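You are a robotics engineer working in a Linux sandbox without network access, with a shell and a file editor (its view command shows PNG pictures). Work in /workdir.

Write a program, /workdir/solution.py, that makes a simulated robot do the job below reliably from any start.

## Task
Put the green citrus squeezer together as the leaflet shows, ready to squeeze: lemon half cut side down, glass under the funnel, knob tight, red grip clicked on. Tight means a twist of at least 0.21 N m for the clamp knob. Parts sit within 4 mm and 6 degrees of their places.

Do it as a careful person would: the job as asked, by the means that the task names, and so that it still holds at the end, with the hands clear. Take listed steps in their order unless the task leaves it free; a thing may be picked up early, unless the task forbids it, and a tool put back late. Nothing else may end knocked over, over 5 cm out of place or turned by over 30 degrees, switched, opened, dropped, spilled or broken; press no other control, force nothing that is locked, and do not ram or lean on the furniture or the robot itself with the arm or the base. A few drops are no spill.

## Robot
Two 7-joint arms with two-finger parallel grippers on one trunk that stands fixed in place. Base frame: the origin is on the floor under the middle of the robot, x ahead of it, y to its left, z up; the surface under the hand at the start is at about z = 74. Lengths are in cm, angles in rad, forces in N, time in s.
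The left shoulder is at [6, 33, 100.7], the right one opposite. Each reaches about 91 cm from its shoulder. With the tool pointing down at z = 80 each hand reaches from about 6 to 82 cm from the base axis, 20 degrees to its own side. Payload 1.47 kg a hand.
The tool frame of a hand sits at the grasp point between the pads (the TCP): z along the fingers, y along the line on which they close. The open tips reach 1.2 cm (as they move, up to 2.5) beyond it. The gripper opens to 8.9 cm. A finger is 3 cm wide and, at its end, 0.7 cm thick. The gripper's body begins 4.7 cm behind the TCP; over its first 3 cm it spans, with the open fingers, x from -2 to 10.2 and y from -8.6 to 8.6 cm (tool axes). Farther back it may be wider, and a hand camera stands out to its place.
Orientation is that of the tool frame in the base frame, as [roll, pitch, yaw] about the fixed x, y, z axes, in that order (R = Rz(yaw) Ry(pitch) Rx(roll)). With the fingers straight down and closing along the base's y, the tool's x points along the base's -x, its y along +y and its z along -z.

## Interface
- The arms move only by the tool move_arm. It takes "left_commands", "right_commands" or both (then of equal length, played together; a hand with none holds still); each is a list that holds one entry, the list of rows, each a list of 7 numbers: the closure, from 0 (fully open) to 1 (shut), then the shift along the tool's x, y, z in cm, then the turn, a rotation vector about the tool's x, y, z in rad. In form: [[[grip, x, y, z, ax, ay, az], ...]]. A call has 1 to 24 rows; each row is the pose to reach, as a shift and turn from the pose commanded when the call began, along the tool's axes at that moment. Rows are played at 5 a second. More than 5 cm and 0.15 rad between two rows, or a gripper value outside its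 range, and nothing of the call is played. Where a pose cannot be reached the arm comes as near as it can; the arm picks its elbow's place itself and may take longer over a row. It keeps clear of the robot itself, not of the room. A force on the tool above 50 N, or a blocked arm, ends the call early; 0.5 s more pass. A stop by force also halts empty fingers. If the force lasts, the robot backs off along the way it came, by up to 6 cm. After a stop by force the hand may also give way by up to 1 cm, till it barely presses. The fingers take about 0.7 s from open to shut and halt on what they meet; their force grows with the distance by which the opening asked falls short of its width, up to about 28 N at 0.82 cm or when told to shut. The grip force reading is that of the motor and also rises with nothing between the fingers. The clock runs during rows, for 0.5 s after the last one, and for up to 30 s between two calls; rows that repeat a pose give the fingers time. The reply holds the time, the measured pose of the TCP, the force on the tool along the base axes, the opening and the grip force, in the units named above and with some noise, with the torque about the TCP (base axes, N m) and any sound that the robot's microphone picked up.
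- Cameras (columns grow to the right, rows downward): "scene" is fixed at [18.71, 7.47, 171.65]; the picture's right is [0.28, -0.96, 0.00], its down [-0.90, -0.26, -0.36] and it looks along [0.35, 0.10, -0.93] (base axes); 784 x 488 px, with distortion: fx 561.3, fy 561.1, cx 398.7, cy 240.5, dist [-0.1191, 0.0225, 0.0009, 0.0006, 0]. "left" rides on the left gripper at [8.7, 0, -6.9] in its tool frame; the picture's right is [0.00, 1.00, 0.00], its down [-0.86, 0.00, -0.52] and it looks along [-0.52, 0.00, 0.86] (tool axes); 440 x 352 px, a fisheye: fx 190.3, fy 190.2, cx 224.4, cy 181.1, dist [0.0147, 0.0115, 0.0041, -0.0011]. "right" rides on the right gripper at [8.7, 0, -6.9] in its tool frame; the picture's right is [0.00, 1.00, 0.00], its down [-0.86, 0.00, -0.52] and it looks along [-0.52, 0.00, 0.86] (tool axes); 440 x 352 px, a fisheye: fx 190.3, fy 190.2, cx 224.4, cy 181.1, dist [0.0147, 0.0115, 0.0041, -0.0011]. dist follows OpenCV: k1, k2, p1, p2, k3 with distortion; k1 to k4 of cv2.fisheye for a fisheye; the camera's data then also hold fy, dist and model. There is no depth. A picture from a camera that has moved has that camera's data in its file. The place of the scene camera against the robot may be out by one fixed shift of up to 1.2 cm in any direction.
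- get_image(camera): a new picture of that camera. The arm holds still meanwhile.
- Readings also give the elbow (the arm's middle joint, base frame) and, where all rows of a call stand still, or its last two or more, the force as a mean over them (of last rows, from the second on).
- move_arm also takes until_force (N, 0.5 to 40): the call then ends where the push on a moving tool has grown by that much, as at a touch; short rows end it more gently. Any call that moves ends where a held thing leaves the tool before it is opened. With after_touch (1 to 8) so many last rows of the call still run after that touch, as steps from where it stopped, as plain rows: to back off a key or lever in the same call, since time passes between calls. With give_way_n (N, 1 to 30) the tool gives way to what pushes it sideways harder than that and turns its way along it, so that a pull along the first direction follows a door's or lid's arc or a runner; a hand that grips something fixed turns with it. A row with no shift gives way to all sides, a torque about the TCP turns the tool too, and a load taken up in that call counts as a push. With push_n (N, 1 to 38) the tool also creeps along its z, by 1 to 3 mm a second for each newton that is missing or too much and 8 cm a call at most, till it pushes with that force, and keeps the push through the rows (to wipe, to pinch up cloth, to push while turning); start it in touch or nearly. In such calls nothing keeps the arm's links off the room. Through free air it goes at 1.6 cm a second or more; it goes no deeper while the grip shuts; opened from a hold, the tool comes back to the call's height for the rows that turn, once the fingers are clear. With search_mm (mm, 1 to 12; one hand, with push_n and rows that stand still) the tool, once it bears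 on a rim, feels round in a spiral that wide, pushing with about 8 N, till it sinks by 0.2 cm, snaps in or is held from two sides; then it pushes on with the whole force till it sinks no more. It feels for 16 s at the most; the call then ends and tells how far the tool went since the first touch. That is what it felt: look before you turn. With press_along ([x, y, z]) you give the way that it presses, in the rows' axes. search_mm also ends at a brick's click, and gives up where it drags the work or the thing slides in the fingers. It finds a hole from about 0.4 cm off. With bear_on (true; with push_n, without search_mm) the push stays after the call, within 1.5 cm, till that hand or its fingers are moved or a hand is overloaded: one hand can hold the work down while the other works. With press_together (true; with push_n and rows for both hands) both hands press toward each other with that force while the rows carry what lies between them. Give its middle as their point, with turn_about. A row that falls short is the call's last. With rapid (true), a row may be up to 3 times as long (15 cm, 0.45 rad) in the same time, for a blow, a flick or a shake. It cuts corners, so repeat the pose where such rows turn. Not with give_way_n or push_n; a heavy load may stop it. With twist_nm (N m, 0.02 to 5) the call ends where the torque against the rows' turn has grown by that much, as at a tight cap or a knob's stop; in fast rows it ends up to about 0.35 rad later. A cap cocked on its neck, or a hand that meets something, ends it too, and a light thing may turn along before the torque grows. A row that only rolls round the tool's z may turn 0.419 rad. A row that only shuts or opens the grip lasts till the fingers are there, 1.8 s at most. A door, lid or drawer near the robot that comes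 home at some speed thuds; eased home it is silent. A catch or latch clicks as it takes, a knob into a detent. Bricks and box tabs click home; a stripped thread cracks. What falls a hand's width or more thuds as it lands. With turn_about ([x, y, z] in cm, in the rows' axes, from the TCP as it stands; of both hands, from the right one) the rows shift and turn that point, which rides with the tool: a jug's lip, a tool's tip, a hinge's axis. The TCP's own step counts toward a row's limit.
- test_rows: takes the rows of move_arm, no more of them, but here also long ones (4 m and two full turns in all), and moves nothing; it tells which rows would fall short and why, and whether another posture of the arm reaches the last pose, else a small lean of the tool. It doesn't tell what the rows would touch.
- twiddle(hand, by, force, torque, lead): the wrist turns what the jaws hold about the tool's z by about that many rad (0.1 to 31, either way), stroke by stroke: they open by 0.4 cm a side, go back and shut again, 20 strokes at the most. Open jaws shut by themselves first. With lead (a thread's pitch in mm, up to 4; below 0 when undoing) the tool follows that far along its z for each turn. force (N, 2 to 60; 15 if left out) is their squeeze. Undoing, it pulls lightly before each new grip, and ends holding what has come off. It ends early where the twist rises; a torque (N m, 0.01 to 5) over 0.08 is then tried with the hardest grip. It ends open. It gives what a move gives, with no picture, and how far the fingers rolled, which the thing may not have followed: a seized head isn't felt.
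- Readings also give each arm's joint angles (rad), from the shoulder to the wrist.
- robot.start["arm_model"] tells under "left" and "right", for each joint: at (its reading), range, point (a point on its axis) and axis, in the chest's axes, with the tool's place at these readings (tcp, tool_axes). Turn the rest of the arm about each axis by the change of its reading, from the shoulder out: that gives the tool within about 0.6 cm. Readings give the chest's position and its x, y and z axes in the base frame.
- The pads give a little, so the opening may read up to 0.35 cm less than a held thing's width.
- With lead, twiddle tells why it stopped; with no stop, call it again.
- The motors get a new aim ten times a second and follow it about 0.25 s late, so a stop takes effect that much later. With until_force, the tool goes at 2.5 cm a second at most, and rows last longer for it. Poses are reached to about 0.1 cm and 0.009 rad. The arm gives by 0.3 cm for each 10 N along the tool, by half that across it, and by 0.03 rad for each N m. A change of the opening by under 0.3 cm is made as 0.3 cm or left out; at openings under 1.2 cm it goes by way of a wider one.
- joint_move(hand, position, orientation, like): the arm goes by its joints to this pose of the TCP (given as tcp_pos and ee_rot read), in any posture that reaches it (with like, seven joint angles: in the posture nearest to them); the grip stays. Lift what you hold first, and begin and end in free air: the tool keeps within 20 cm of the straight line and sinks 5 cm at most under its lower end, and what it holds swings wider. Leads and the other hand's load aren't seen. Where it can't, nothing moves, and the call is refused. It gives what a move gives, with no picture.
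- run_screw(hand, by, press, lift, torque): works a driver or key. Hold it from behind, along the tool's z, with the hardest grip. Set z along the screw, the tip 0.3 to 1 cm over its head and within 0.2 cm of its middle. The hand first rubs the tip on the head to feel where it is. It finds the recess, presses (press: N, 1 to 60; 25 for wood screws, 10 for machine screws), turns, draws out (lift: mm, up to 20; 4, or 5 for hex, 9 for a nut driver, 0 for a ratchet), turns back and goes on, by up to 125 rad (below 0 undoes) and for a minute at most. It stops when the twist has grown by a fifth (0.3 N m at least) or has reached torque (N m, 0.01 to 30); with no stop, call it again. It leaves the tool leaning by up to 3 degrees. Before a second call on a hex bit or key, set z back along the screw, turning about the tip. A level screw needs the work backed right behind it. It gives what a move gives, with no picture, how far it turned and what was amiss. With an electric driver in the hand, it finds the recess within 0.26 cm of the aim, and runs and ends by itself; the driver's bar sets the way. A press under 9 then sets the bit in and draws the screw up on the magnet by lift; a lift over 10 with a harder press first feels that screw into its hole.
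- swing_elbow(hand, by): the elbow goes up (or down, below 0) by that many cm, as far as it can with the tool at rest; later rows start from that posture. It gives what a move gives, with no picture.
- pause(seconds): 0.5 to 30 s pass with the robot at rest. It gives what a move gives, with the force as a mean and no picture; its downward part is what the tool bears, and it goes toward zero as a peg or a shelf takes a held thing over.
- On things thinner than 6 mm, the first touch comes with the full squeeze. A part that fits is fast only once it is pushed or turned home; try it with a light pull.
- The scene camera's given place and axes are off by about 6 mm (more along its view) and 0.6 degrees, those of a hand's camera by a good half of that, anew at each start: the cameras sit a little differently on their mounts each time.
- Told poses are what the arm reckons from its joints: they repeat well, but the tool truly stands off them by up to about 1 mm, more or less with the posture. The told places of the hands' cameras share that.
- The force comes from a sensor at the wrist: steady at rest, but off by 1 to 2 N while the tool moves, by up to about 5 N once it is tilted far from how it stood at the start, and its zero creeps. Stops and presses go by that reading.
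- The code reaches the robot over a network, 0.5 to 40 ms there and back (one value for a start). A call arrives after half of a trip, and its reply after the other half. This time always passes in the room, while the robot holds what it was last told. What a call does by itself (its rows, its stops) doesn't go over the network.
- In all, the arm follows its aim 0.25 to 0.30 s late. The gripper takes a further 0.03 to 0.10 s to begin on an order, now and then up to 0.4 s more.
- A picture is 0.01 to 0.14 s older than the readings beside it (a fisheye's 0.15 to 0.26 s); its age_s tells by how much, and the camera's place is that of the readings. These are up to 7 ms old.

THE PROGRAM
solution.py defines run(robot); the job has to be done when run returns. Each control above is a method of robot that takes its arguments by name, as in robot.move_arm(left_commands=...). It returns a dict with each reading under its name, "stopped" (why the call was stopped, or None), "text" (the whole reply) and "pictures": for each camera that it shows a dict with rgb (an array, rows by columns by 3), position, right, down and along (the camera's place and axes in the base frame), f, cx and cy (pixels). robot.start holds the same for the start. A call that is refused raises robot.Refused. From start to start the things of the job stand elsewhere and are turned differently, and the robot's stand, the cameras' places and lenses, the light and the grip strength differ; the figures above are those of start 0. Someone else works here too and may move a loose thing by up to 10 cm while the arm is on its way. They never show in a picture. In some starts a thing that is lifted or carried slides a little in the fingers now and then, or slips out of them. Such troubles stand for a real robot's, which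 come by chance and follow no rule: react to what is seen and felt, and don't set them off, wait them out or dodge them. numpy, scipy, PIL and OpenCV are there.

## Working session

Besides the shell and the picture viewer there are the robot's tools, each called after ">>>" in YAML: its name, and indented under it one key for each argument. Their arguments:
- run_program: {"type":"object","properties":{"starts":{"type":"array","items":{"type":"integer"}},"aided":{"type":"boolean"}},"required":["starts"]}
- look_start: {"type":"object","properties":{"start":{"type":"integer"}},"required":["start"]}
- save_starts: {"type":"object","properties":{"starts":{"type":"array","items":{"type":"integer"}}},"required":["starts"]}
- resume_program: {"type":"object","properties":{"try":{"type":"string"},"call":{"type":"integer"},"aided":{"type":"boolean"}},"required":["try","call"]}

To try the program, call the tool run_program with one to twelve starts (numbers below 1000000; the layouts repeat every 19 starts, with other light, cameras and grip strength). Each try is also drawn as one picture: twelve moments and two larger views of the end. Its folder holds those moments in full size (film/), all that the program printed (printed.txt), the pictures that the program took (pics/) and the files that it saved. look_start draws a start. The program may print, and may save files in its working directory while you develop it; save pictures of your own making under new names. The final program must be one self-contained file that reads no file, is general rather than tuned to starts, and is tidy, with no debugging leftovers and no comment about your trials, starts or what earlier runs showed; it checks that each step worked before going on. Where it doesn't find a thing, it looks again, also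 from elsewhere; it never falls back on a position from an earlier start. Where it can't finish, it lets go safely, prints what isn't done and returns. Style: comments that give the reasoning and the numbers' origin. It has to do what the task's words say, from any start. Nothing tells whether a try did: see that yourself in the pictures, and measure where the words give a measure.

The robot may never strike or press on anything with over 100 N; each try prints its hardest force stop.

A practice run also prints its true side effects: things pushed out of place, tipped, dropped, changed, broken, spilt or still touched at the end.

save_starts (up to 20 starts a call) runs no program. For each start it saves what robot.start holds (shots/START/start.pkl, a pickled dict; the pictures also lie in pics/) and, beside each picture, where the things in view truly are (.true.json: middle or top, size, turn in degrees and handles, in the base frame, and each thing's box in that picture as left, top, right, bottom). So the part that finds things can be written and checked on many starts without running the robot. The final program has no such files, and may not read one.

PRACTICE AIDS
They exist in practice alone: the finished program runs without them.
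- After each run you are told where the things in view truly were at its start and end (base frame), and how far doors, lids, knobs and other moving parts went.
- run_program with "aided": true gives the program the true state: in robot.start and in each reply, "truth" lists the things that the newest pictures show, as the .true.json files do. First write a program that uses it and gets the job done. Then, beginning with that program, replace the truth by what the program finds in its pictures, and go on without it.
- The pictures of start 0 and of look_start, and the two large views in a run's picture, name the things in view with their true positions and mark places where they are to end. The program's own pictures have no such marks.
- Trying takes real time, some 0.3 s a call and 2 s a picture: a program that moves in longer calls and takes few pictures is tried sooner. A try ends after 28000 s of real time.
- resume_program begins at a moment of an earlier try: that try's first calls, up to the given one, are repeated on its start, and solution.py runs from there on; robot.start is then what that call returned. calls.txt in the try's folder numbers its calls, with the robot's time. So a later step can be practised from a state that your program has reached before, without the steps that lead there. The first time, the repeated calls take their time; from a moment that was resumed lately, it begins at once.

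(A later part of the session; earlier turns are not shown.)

```bash
cd /workdir; ls; ls src dev runs; wc -l src/*; cat src/10_geom.py src/20_shape.py
```

```text
dev
pics
runs
shots
solution.py
src
start0
tr.py
v
dev:
__pycache__
e1.py
e2.py
e3.py
e4.py
kin.py
lib0.py
lib1.py
m1.py
m2.py
m3.py
m4.py
m5.py
m6.py
mount0.pkl
par4.pkl
s1.py
s2.py
shape_dev.py
vt.py

runs:
002_start5
003_start0
004_start0
005_start11
006_start0

src:
10_geom.py
20_shape.py
30_parts.py
40_vision.py
50_arm.py
   77 src/10_geom.py
  174 src/20_shape.py
  180 src/30_parts.py
  238 src/40_vision.py
  207 src/50_arm.py
  876 total
from functools import cached_property, lru_cache
from itertools import product

import cv2
import numpy as np
from scipy import ndimage
from scipy.optimize import linear_sum_assignment
from scipy.spatial import cKDTree
from scipy.spatial.transform import Rotation

TABLE = 74.0  # height of the work top, from the task's description
HANDS = ("left", "right")
EX, EY, EZ = np.eye(3)


# ---------------------------------------------------------------- geometry
# A pose is a 4 x 4 matrix; lengths are in cm and angles in rad throughout.

def unit(v):
    v = np.asarray(v, float)
    return v / (np.linalg.norm(v, axis=-1, keepdims=True) + 1e-12)


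def pose(at=(0, 0, 0), turn=(0, 0, 0)):
    """Pose from a place and a rotation vector or matrix."""
    T = np.eye(4)
    turn = np.array(turn, float)
    T[:3, :3] = turn if turn.ndim == 2 else cv2.Rodrigues(turn)[0]
    T[:3, 3] = at
    return T


def yawed(angle, at=(0, 0, 0)):
    return pose(at, EZ * angle)


def inv(T):
    return pose(-T[:3, :3].T @ T[:3, 3], T[:3, :3].T)


def apply(T, points):
    return np.asarray(points, float) @ T[:3, :3].T + T[:3, 3]


def shifted(T, by):
    """The pose moved along the axes of the frame that it is given in."""
    return pose(T[:3, 3] + by, T[:3, :3])


def rotvec(R):
    return Rotation.from_matrix(R).as_rotvec()


def yaw_of(T):
    return np.arctan2(T[1, 0], T[0, 0])


def heading(angle):
    return np.array([np.cos(angle), np.sin(angle), 0.0])


def wrap(angle, period=2 * np.pi):
    return (angle + period / 2) % period - period / 2


def angle_between(a, b):
    return np.arccos(np.clip(unit(a) @ unit(b), -1, 1))


def swing(a, b):
    """Rotation vector of the shortest turn that takes direction a to b."""
    return unit(np.cross(a, b)) * angle_between(a, b)


def turned_about(T, point, turn):
    return pose(point, turn) @ pose(-np.asarray(point, float)) @ T


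# ---------------------------------------------------------------- shapes
# A shape is a set of outlines that show as edges in a picture, convex solids
# that tell which of them are hidden from a given eye, and points on its skin
# that the arm has to keep clear of.

EDGE_STEP = 0.22  # about four pixels in a close-up
SKIN_STEP = 0.45  # finer than a fingertip is thick


def frustum_planes(r0, z0, r1, z1, sides=24):
    a = np.arange(sides) * 2 * np.pi / sides
    slope = (r1 - r0) / (z1 - z0)
    side = np.c_[np.cos(a), np.sin(a), np.full(sides, -slope), np.full(sides, r0 - slope * z0)]
    return side / np.hypot(1, slope)


def prism_planes(outline):
    p = np.asarray(outline, float)
    d = unit(np.roll(p, -1, 0) - p)
    n = np.c_[d[:, 1], -d[:, 0]]
    return np.c_[n, np.zeros(len(p)), (n * p).sum(1)]


def capped(planes, z0, z1):
    return np.vstack([planes, [0, 0, -1, -z0], [0, 0, 1, z1]])


def rectangle(x0, x1, y0, y1):
    return [(x0, y0), (x1, y0), (x1, y1), (x0, y1)]


def square(half):
    return rectangle(-half, half, -half, half)


def polygon(radius, corners, phase=0.0):
    return [tuple(radius * heading(phase + k * 2 * np.pi / corners)[:2]) for k in range(corners)]


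def ray_span(planes, points, rays, shrink):
    """Where each ray (0 at its point, 1 at the eye) enters and leaves a convex solid."""
    room = planes[:, 3] - shrink - points @ planes[:, :3].T
    rate = rays @ planes[:, :3].T
    rate = np.where(np.abs(rate) < 1e-9, 1e-9, rate)
    t = room / rate
    return np.where(rate < 0, t, -9).max(1), np.where(rate > 0, t, 9).min(1)


class Shape:
    def __init__(self, step=EDGE_STEP, skin_step=SKIN_STEP):
        self.step, self.skin_step = step, skin_step
        self.points, self.tangents, self.weights = np.zeros((0, 3)), np.zeros((0, 3)), np.zeros(0)
        self.smooth, self.solids, self.skin = [], [], np.zeros((0, 3))
        self.frame = np.eye(4)

    def at(self, frame):
        """What is added from here on is given in this frame."""
        self.frame = frame
        return self

    def _edge(self, points, tangents, weight):
        self.points = np.vstack([self.points, apply(self.frame, points)])
        self.tangents = np.vstack([self.tangents, unit(tangents) @ self.frame[:3, :3].T])
        self.weights = np.r_[self.weights, np.full(len(points), weight)]
        return self

    def circle(self, r, z, weight=1.0):
        n = max(12, int(2 * np.pi * r / self.step))
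        c, s = np.cos(np.arange(n) * 2 * np.pi / n), np.sin(np.arange(n) * 2 * np.pi / n)
        return self._edge(np.c_[r * c, r * s, np.full(n, z)], np.c_[-s, c, np.zeros(n)], weight)

    def line(self, a, b, weight=1.0, trim=0.0):
        a, b = np.array(a, float), np.array(b, float)
        a, b = a + trim * unit(b - a), b - trim * unit(b - a)
        n = max(1, int(np.linalg.norm(b - a) / self.step))
        return self._edge(a + (b - a) * (np.arange(n)[:, None] + 0.5) / n, np.tile(b - a, (n, 1)), weight)

    def loop(self, outline, z, weight=1.0, trim=0.0):
        for a, b in zip(outline, list(outline[1:]) + [outline[0]]):
            self.line((*a, z), (*b, z), weight, trim)
        return self

    def solid(self, planes, bore=None):
        def placed(p):
            n = p[:, :3] @ self.frame[:3, :3].T
            return np.c_[n, p[:, 3] + n @ self.frame[:3, 3]]
        self.solids.append((placed(planes), None if bore is None else placed(bore)))
        return self

    def _spaced(self, a, b):
        return np.linspace(a, b, 2 + int(np.linalg.norm(np.subtract(b, a)) / self.skin_step))

    def lathe(self, profile, bore=None, weight=1.0, opaque=True):
        """A convex body of revolution from (radius, z) pairs, rising; it shows its silhouette."""
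        rows, planes, rings = [], [], [(profile[-1][0] / 2, profile[-1][1])] if bore is None else []
        for (r0, z0), (r1, z1) in zip(profile, profile[1:]):
            length = np.hypot(r1 - r0, z1 - z0)
            n = max(1, int(length / self.step))
            for f in (np.arange(n) + 0.5) / n:
                rows.append((r0 + f * (r1 - r0), z0 + f * (z1 - z0), (z1 - z0) / length, (r0 - r1) / length))
            planes.append(frustum_planes(r0, z0, r1, z1, 24 if max(r0, r1) > 1.3 else 12))
            rings.extend(self._spaced((r0, z0), (r1, z1)))
        for r, z in rings:
            a = self._spaced(0, 2 * np.pi * r)[1:] / r
            self.skin = np.vstack([self.skin, apply(self.frame, np.c_[r * np.cos(a), r * np.sin(a), 0 * a + z])])
        if weight:
            self.smooth.append((self.frame, np.array(rows), weight))
        return self.solid(capped(np.vstack(planes), profile[0][1], profile[-1][1]), bore) if opaque else self

    def block(self, outline, z0, z1, bore=None, weight=1.0, trim=0.3, inset=0.0):
        """A prism; its upright edges are drawn in by inset where they are rounded."""
        corners = np.array(outline, float)
        if weight:
            self.loop(outline, z1, weight, trim).loop(outline, z0, weight / 2, trim)
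            for p in corners - inset * np.sign(corners - corners.mean(0)):
                self.line((*p, z0), (*p, z1), weight / 2, trim)
        sides = prism_planes(outline)
        wall = np.vstack([self._spaced(a, b)[1:] for a, b in zip(corners, np.roll(corners, -1, 0))])
        (x0, y0), (x1, y1) = corners.min(0), corners.max(0)
        top = np.array([(x, y, z1) for x in self._spaced(x0, x1) for y in self._spaced(y0, y1)])
        skin = [top[(top @ sides[:, :3].T < sides[:, 3]).all(1)]]
        skin += [np.c_[wall, np.full(len(wall), z)] for z in self._spaced(z0, z1)]
        self.skin = np.vstack([self.skin, apply(self.frame, np.vstack(skin))])
        return self.solid(capped(sides, z0, z1), bore)

    @cached_property
    def ball(self):
        """Middle and radius of a ball that holds the shape."""
        points = np.vstack([self.skin, self.points])
        middle = (points.min(0) + points.max(0)) / 2
        return middle, np.linalg.norm(points - middle, axis=1).max()

    @cached_property
    def beads(self):
        """A few skin points, about 1.2 cm apart, that stand for the shape while it is carried."""
        return self.skin[np.unique(np.round(self.skin / 1.2), axis=0, return_index=True)[1]]

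    def hides(self, points, eye, shrink=0.04):
        """Which points the solids hide; a shrink below 0 makes the solids fatter."""
        middle, radius = self.ball
        rays = eye - points
        t = np.clip(((middle - points) * rays).sum(1) / (rays * rays).sum(1), 0, 1)
        near = np.flatnonzero(np.linalg.norm(points + t[:, None] * rays - middle, axis=1) < radius + 0.5)
        hidden = np.zeros(len(points), bool)
        for planes, bore in self.solids if len(near) else ():
            t0, t1 = ray_span(planes, points[near], rays[near], shrink)
            t0, t1 = np.maximum(t0, 0), np.minimum(t1, 1)
            hit = t0 < t1
            if bore is not None:
                b0, b1 = ray_span(bore, points[near], rays[near], -shrink)
                hit &= ~((b0 <= t0) & (b1 >= t1))
            hidden[near[hit]] = True
        return hidden

    def outline(self, eye):
        """Points, tangents and weights of the edges that an eye (in the shape's frame) sees."""
        P, T, W = [self.points], [self.tangents], [self.weights]
        for frame, rows, weight in self.smooth:
            e = apply(inv(frame), eye)
            r, z, nr, nz = rows.T
            cos = (r * nr + (z - e[2]) * nz) / (np.hypot(e[0], e[1]) * nr + 1e-9)
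            ok = np.abs(cos) < 0.995
            for side in (-1, 1):
                a = np.arctan2(e[1], e[0]) + side * np.arccos(np.clip(cos, -1, 1))
                p = np.c_[r * np.cos(a), r * np.sin(a), z]
                t = unit(np.cross(np.c_[nr * np.cos(a), nr * np.sin(a), nz], p - e))
                P.append(apply(frame, p))
                T.append(t @ frame[:3, :3].T)
                W.append(weight * ok)
        P, T, W = np.vstack(P), np.vstack(T), np.concatenate(W)
        keep = (W > 0) & ~self.hides(P, eye)
        return P[keep], T[keep], W[keep]
```

```bash
cd /workdir; cat src/30_parts.py
```

```text
# ---------------------------------------------------------------- the kit
# Sizes were measured on the parts with the hand cameras. Each part's frame has
# its origin at the bottom of its mating axis and z the way it points when
# fitted. The stand's frame is at the foot of the column, x toward the dish.

CUP_AXIS = 6.25  # from the column to the axis that dish, glass, funnel and lemon share
SHOULDER = 22.05  # where the square column ends and the threaded stud begins
STUD_TOP = 23.7
SOCKET = pose((3.86, 3.0, 7.31), EY * np.radians(-20))  # mouth of the lever socket, in the head's frame
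ROD_STUB, ROD_COLLAR, ROD_LENGTH = 3.15, 4.95, 11.8  # ends of the short stub, the hex collar and the shaft
GRIP_LENGTH = 5.8
GRIP_DEPTH = 3.0  # how far the red grip goes over the rod


def stand_shape():
    side = [(-2.85, 3.8), (-2.2, 4.96), (-1.2, 5.57), (8.9, 6.29), (10.5, 5.7), (11.6, 4.7), (12.34, 3.27)]
    plate = [(x, -y) for x, y in side] + side[::-1]
    s = Shape(0.3).block(plate, 0, 1.16, weight=0).loop(plate, 1.16).loop(plate, 0)
    s.circle(2.09, 1.16, 0.5).circle(1.45, 4.58, 0.5).lathe([(2.09, 1.16), (1.45, 4.58)])
    s.block(square(0.75), 4.58, SHOULDER - 0.2, weight=0).loop(square(0.75), SHOULDER - 0.2, trim=0.1)
    for corner in square(0.73):
        s.line((*corner, 5.5), (*corner, SHOULDER - 0.3))
    s.lathe([(0.39, SHOULDER), (0.39, STUD_TOP - 0.1)]).circle(0.39, STUD_TOP - 0.1)
    return s.at(pose((CUP_AXIS, 0, 0))).circle(3.14, 1.16, 0.5)


def dish_shape():
    s = Shape().circle(2.97, 1.39).circle(2.59, 0.15).circle(2.7, 0, 0.3)
    return s.lathe([(2.7, 0), (2.97, 1.39)], frustum_planes(2.59, 0.15, 2.9, 1.39), 0.5)


def glass_shape():
    return Shape().circle(2.6, 5.62).circle(1.97, 0, 0.5).lathe([(1.97, 0), (2.6, 5.62)], opaque=False)


def sleeve_shape():
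    s = Shape().circle(1.43, 4.8).circle(1.43, 0).circle(1.12, 4.8, 0.5)
    return s.lathe([(1.43, 0), (1.43, 4.8)])


def bracket_shape():
    s = Shape().block(square(1.35), 0, 1.8, prism_planes(square(0.88)), inset=0.06).loop(square(0.88), 1.8, 1.5, 0.15)
    s.block(rectangle(1.35, 2.5, -1, 1), 0, 1.8, weight=0)
    s.at(pose((CUP_AXIS, 0, 0))).circle(3.86, 1.82).circle(3.86, 0, 0.5).circle(3.34, 1.82).circle(3.29, 0, 0.5)
    return s.lathe([(3.86, 0), (3.86, 1.82)], frustum_planes(3.29, 0, 3.34, 1.82))


def funnel_shape():
    s = Shape().circle(3.51, 4.42).circle(2.905, 2.42).circle(1.1, 0.89)
    s.lathe([(1.25, 0), (1.25, 0.8)], frustum_planes(1.2, 0, 1.2, 1), 0)
    s.lathe([(1.25, 0.8), (3.02, 2.2)], frustum_planes(1.1, 0.85, 2.92, 2.35), 0)
    return s.lathe([(3.02, 2.2), (3.51, 4.42)], frustum_planes(2.95, 2.2, 3.2, 4.42), 0.3)


def strainer_shape():
    s = Shape().circle(3.1, 1.68).circle(2.89, 1.68).circle(2.92, 0.26).circle(3.04, 0, 0.3)
    return s.lathe([(3.04, 0), (3.1, 1.68)], frustum_planes(2.92, 0.26, 2.9, 1.68), 0.5)


def lemon_shape():
    dome = [(2.5 * np.cos(a), 2.8 * np.sin(a)) for a in np.linspace(0, 1.2, 8)]
    return Shape(0.1).circle(2.49, 0, 0.5).lathe(dome + [(0.15, 3.2)])


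def head_shape():
    s = Shape().block(square(1.35), 0, 6.0, prism_planes(square(0.87)), inset=0.06).loop(square(0.87), 6.0, 2, 0.15)
    s.block(rectangle(1.35, 3.74, -0.62, 0.62), 2.7, 5.68)
    s.block(rectangle(3.74, 7.6, -1.24, 1.24), 2.4, 5.9, inset=0.08)
    s.at(pose((6.2, 0, 0))).circle(0.595, 8.1).lathe([(0.595, 5.9), (0.595, 8.1)])
    s.circle(2.98, 0).lathe([(2.98, 0), (2.7, 0.8), (2.0, 1.6), (1.0, 2.1)], weight=0)
    s.at(pose((5.01, 0, 4.08), EX * -np.pi / 2)).circle(1.17, 4.06).lathe([(1.17, 1.3), (1.17, 4.06)])
    s.at(SOCKET).circle(0.9, 0).circle(0.52, -0.08, 2)
    return s.lathe([(0.9, -2.2), (0.9, 0)], frustum_planes(0.55, -2, 0.55, 0))


def knob_shape():
    return Shape(0.15).block(polygon(1.6, 8, np.pi / 8), 0, 1.95, trim=0.1)


def rod_shape():
    s = Shape().circle(0.45, 0, 2).lathe([(0.45, 0), (0.45, ROD_STUB)])
    s.block(polygon(0.86, 6, np.pi / 6), ROD_STUB, ROD_COLLAR, trim=0.05)
    return s.lathe([(0.45, ROD_COLLAR), (0.45, ROD_LENGTH - 0.05)]).circle(0.45, ROD_LENGTH - 0.05, 2)


def grip_shape():
    s = Shape().circle(1.19, 0.03, 2).circle(1.12, GRIP_LENGTH - 0.03, 2)
    return s.lathe([(1.2, 0), (1.2, GRIP_LENGTH)])


SHAPES = dict(stand=stand_shape(), dish=dish_shape(), glass=glass_shape(), sleeve=sleeve_shape(),
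              bracket=bracket_shape(), funnel=funnel_shape(), strainer=strainer_shape(), lemon=lemon_shape(),
              head=head_shape(), knob=knob_shape(), rod=rod_shape(), grip=grip_shape())

# The leaflet's steps 2 to 13, each with the part's place in the stand's frame;
# the heights are the sums of the parts below.
HEAD_SEAT = pose((0, 0, 16.0))
ROD_SEAT = HEAD_SEAT @ SOCKET @ pose((0, 0, -ROD_STUB))
STEPS = [("dish", pose((CUP_AXIS, 0, 1.2))), ("glass", pose((CUP_AXIS, 0, 1.35))),
         ("sleeve", pose((0, 0, 4.6))), ("bracket", pose((0, 0, 9.4))),
         ("funnel", pose((CUP_AXIS, 0, 7.8))), ("strainer", pose((CUP_AXIS, 0, 11.4))),
         ("lemon", pose((CUP_AXIS, 0, 11.65))), ("sleeve", pose((0, 0, 11.2))),
         ("head", HEAD_SEAT), ("knob", pose((0, 0, 22.05))),
         ("rod", ROD_SEAT), ("grip", ROD_SEAT @ pose((0, 0, ROD_LENGTH - GRIP_DEPTH)))]

# How a part lies on the table, before its own shift and turn. The rod rests on
# a flat of its collar and on its long end, so its stub points 2 degrees up.
LYING = dict(rod=pose((0, 0, 0.75), EY * np.radians(92)) @ pose((0, 0, -4.0)),
             grip=pose((0, 0, 1.2), EY * np.pi / 2) @ pose((0, 0, -GRIP_LENGTH / 2)))


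def resting(kind, x, y, yaw):
    return yawed(yaw, (x, y, TABLE)) @ LYING.get(kind, np.eye(4))


class Thing:
    """A shape somewhere: its pose is in the base frame, or in the tool frame of the hand that carries it."""

    def __init__(self, kind, at, carrier=None, shape=None):
        self.kind, self.pose, self.carrier = kind, at, carrier
        self.shape = shape or SHAPES[kind]

    @property
    def middle(self):
        return apply(self.pose, self.shape.ball[0])


# ---------------------------------------------------------------- the gripper
# Sizes from the task's description and from a look with the other hand's camera.

FULL_GAP = 8.88
FINGER_HALF_WIDTH = 1.55
CAMERA_MOUNT = pose((8.65, 0, -6.94), unit([[0, 1, 0], [-0.856, 0, -0.517], [-0.517, 0, 0.856]]).T)


def tip_reach(gap):
    """How far the tips stand beyond the TCP: they swing on 5.5 cm links, 1.2 cm when open, 2.5 cm at most."""
    return np.sqrt(5.5 ** 2 - (gap / 2 - 0.9) ** 2) - 3.0


def pointing(azimuth, tilt):
    """Tool axes with the fingers down, leaning by tilt toward the azimuth; at tilt > 0 the camera is on the low side."""
    return (yawed(azimuth) @ pose(turn=np.diag([-1.0, 1, -1])) @ pose(turn=EY * -tilt))[:3, :3]


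@lru_cache(None)
def hand_balls(gap):
    """Rows of x, y, z and radius in the tool frame: exact at the fingers, 3 mm too large elsewhere."""
    g, tip, balls = gap / 2, tip_reach(gap), []
    for s in (-1, 1):
        balls += [(x, s * (g + 0.33), tip - z, 0.33) for x in (-1.25, -0.4, 0.4, 1.25) for z in (0.3, 1.0)]
        balls += [(x, s * (g + 0.7), tip - z, 0.7) for x in (-0.9, 0, 0.9) for z in (2.1, 3.2)]
        balls += [(x, s * (g + 1.0), tip - 4.7, 1.2) for x in (-0.6, 0.6)]
        balls += [(0, s * (3.3 + 0.4 * gap), tip - 6, 1.3), (0, s * (5 + 0.33 * gap), tip - 7.6, 1.3)]
        balls += [(0, s * 2.8, -7.3, 2.8), (0, s * 2.1, -10, 3.5), (0, s * 1.1, -13, 4.1)]
    balls += [(x, y, -6, 1.4) for x in (-1.2, 1.2) for y in (-4, -2, 0, 2, 4)]
    balls += [(0, 0, z, 4.3) for z in (-17, -21, -26)]
    balls += [(-4.4, y, z, 1.85) for y in (-1.6, 0, 1.6) for z in (-9.2, -11.1)]  # the box opposite the camera
    balls += [(9.2, 0, -8.3, 2.4), (6.8, 0, -10.3, 1.1), (5, 0, -11.6, 1.1)]  # the camera and its stalk
    return np.array(balls)


@lru_cache(None)
def hand_shape(gap):
    """The hand as it hides things, and the fingers' outline against the table as its own camera sees it."""
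    g, tip, w, s = gap / 2, tip_reach(gap), FINGER_HALF_WIDTH, Shape(0.15, 2.0)
    for k in (-1, 1):
        s.line((w, k * (g + 0.25), tip), (w, k * (g + 0.55), tip), 3)
        s.line((w, k * (g + 0.66), tip - 0.2), (w, k * (g + 0.66), tip - 1.3))
        if gap > 3:
            s.line((1.15, k * g, tip - 0.2), (-1.15, k * g, tip - 0.2))
            s.line((-1.45, k * g, tip - 0.6), (-1.45, k * g, tip - 2.6))
        s.block(rectangle(-w, w, *sorted((k * g, k * (g + 0.66)))), tip - 4, tip, weight=0)
        s.block(rectangle(-1.1, 1.1, *sorted((k * g, k * (g + 1.4)))), tip - 4, tip - 1.4, weight=0)
        s.block(rectangle(-1.6, 1.6, *sorted((k * g, k * (g + 2.0)))), tip - 7, tip - 3.8, weight=0)
        s.block(rectangle(-1.2, 1.2, *sorted((k * 2.0, k * (6 + 0.3 * gap)))), -9, tip - 5, weight=0)
    s.block(rectangle(-2.6, 2.6, -5.2, 5.2), -15, -4.7, weight=0)
    return s
```

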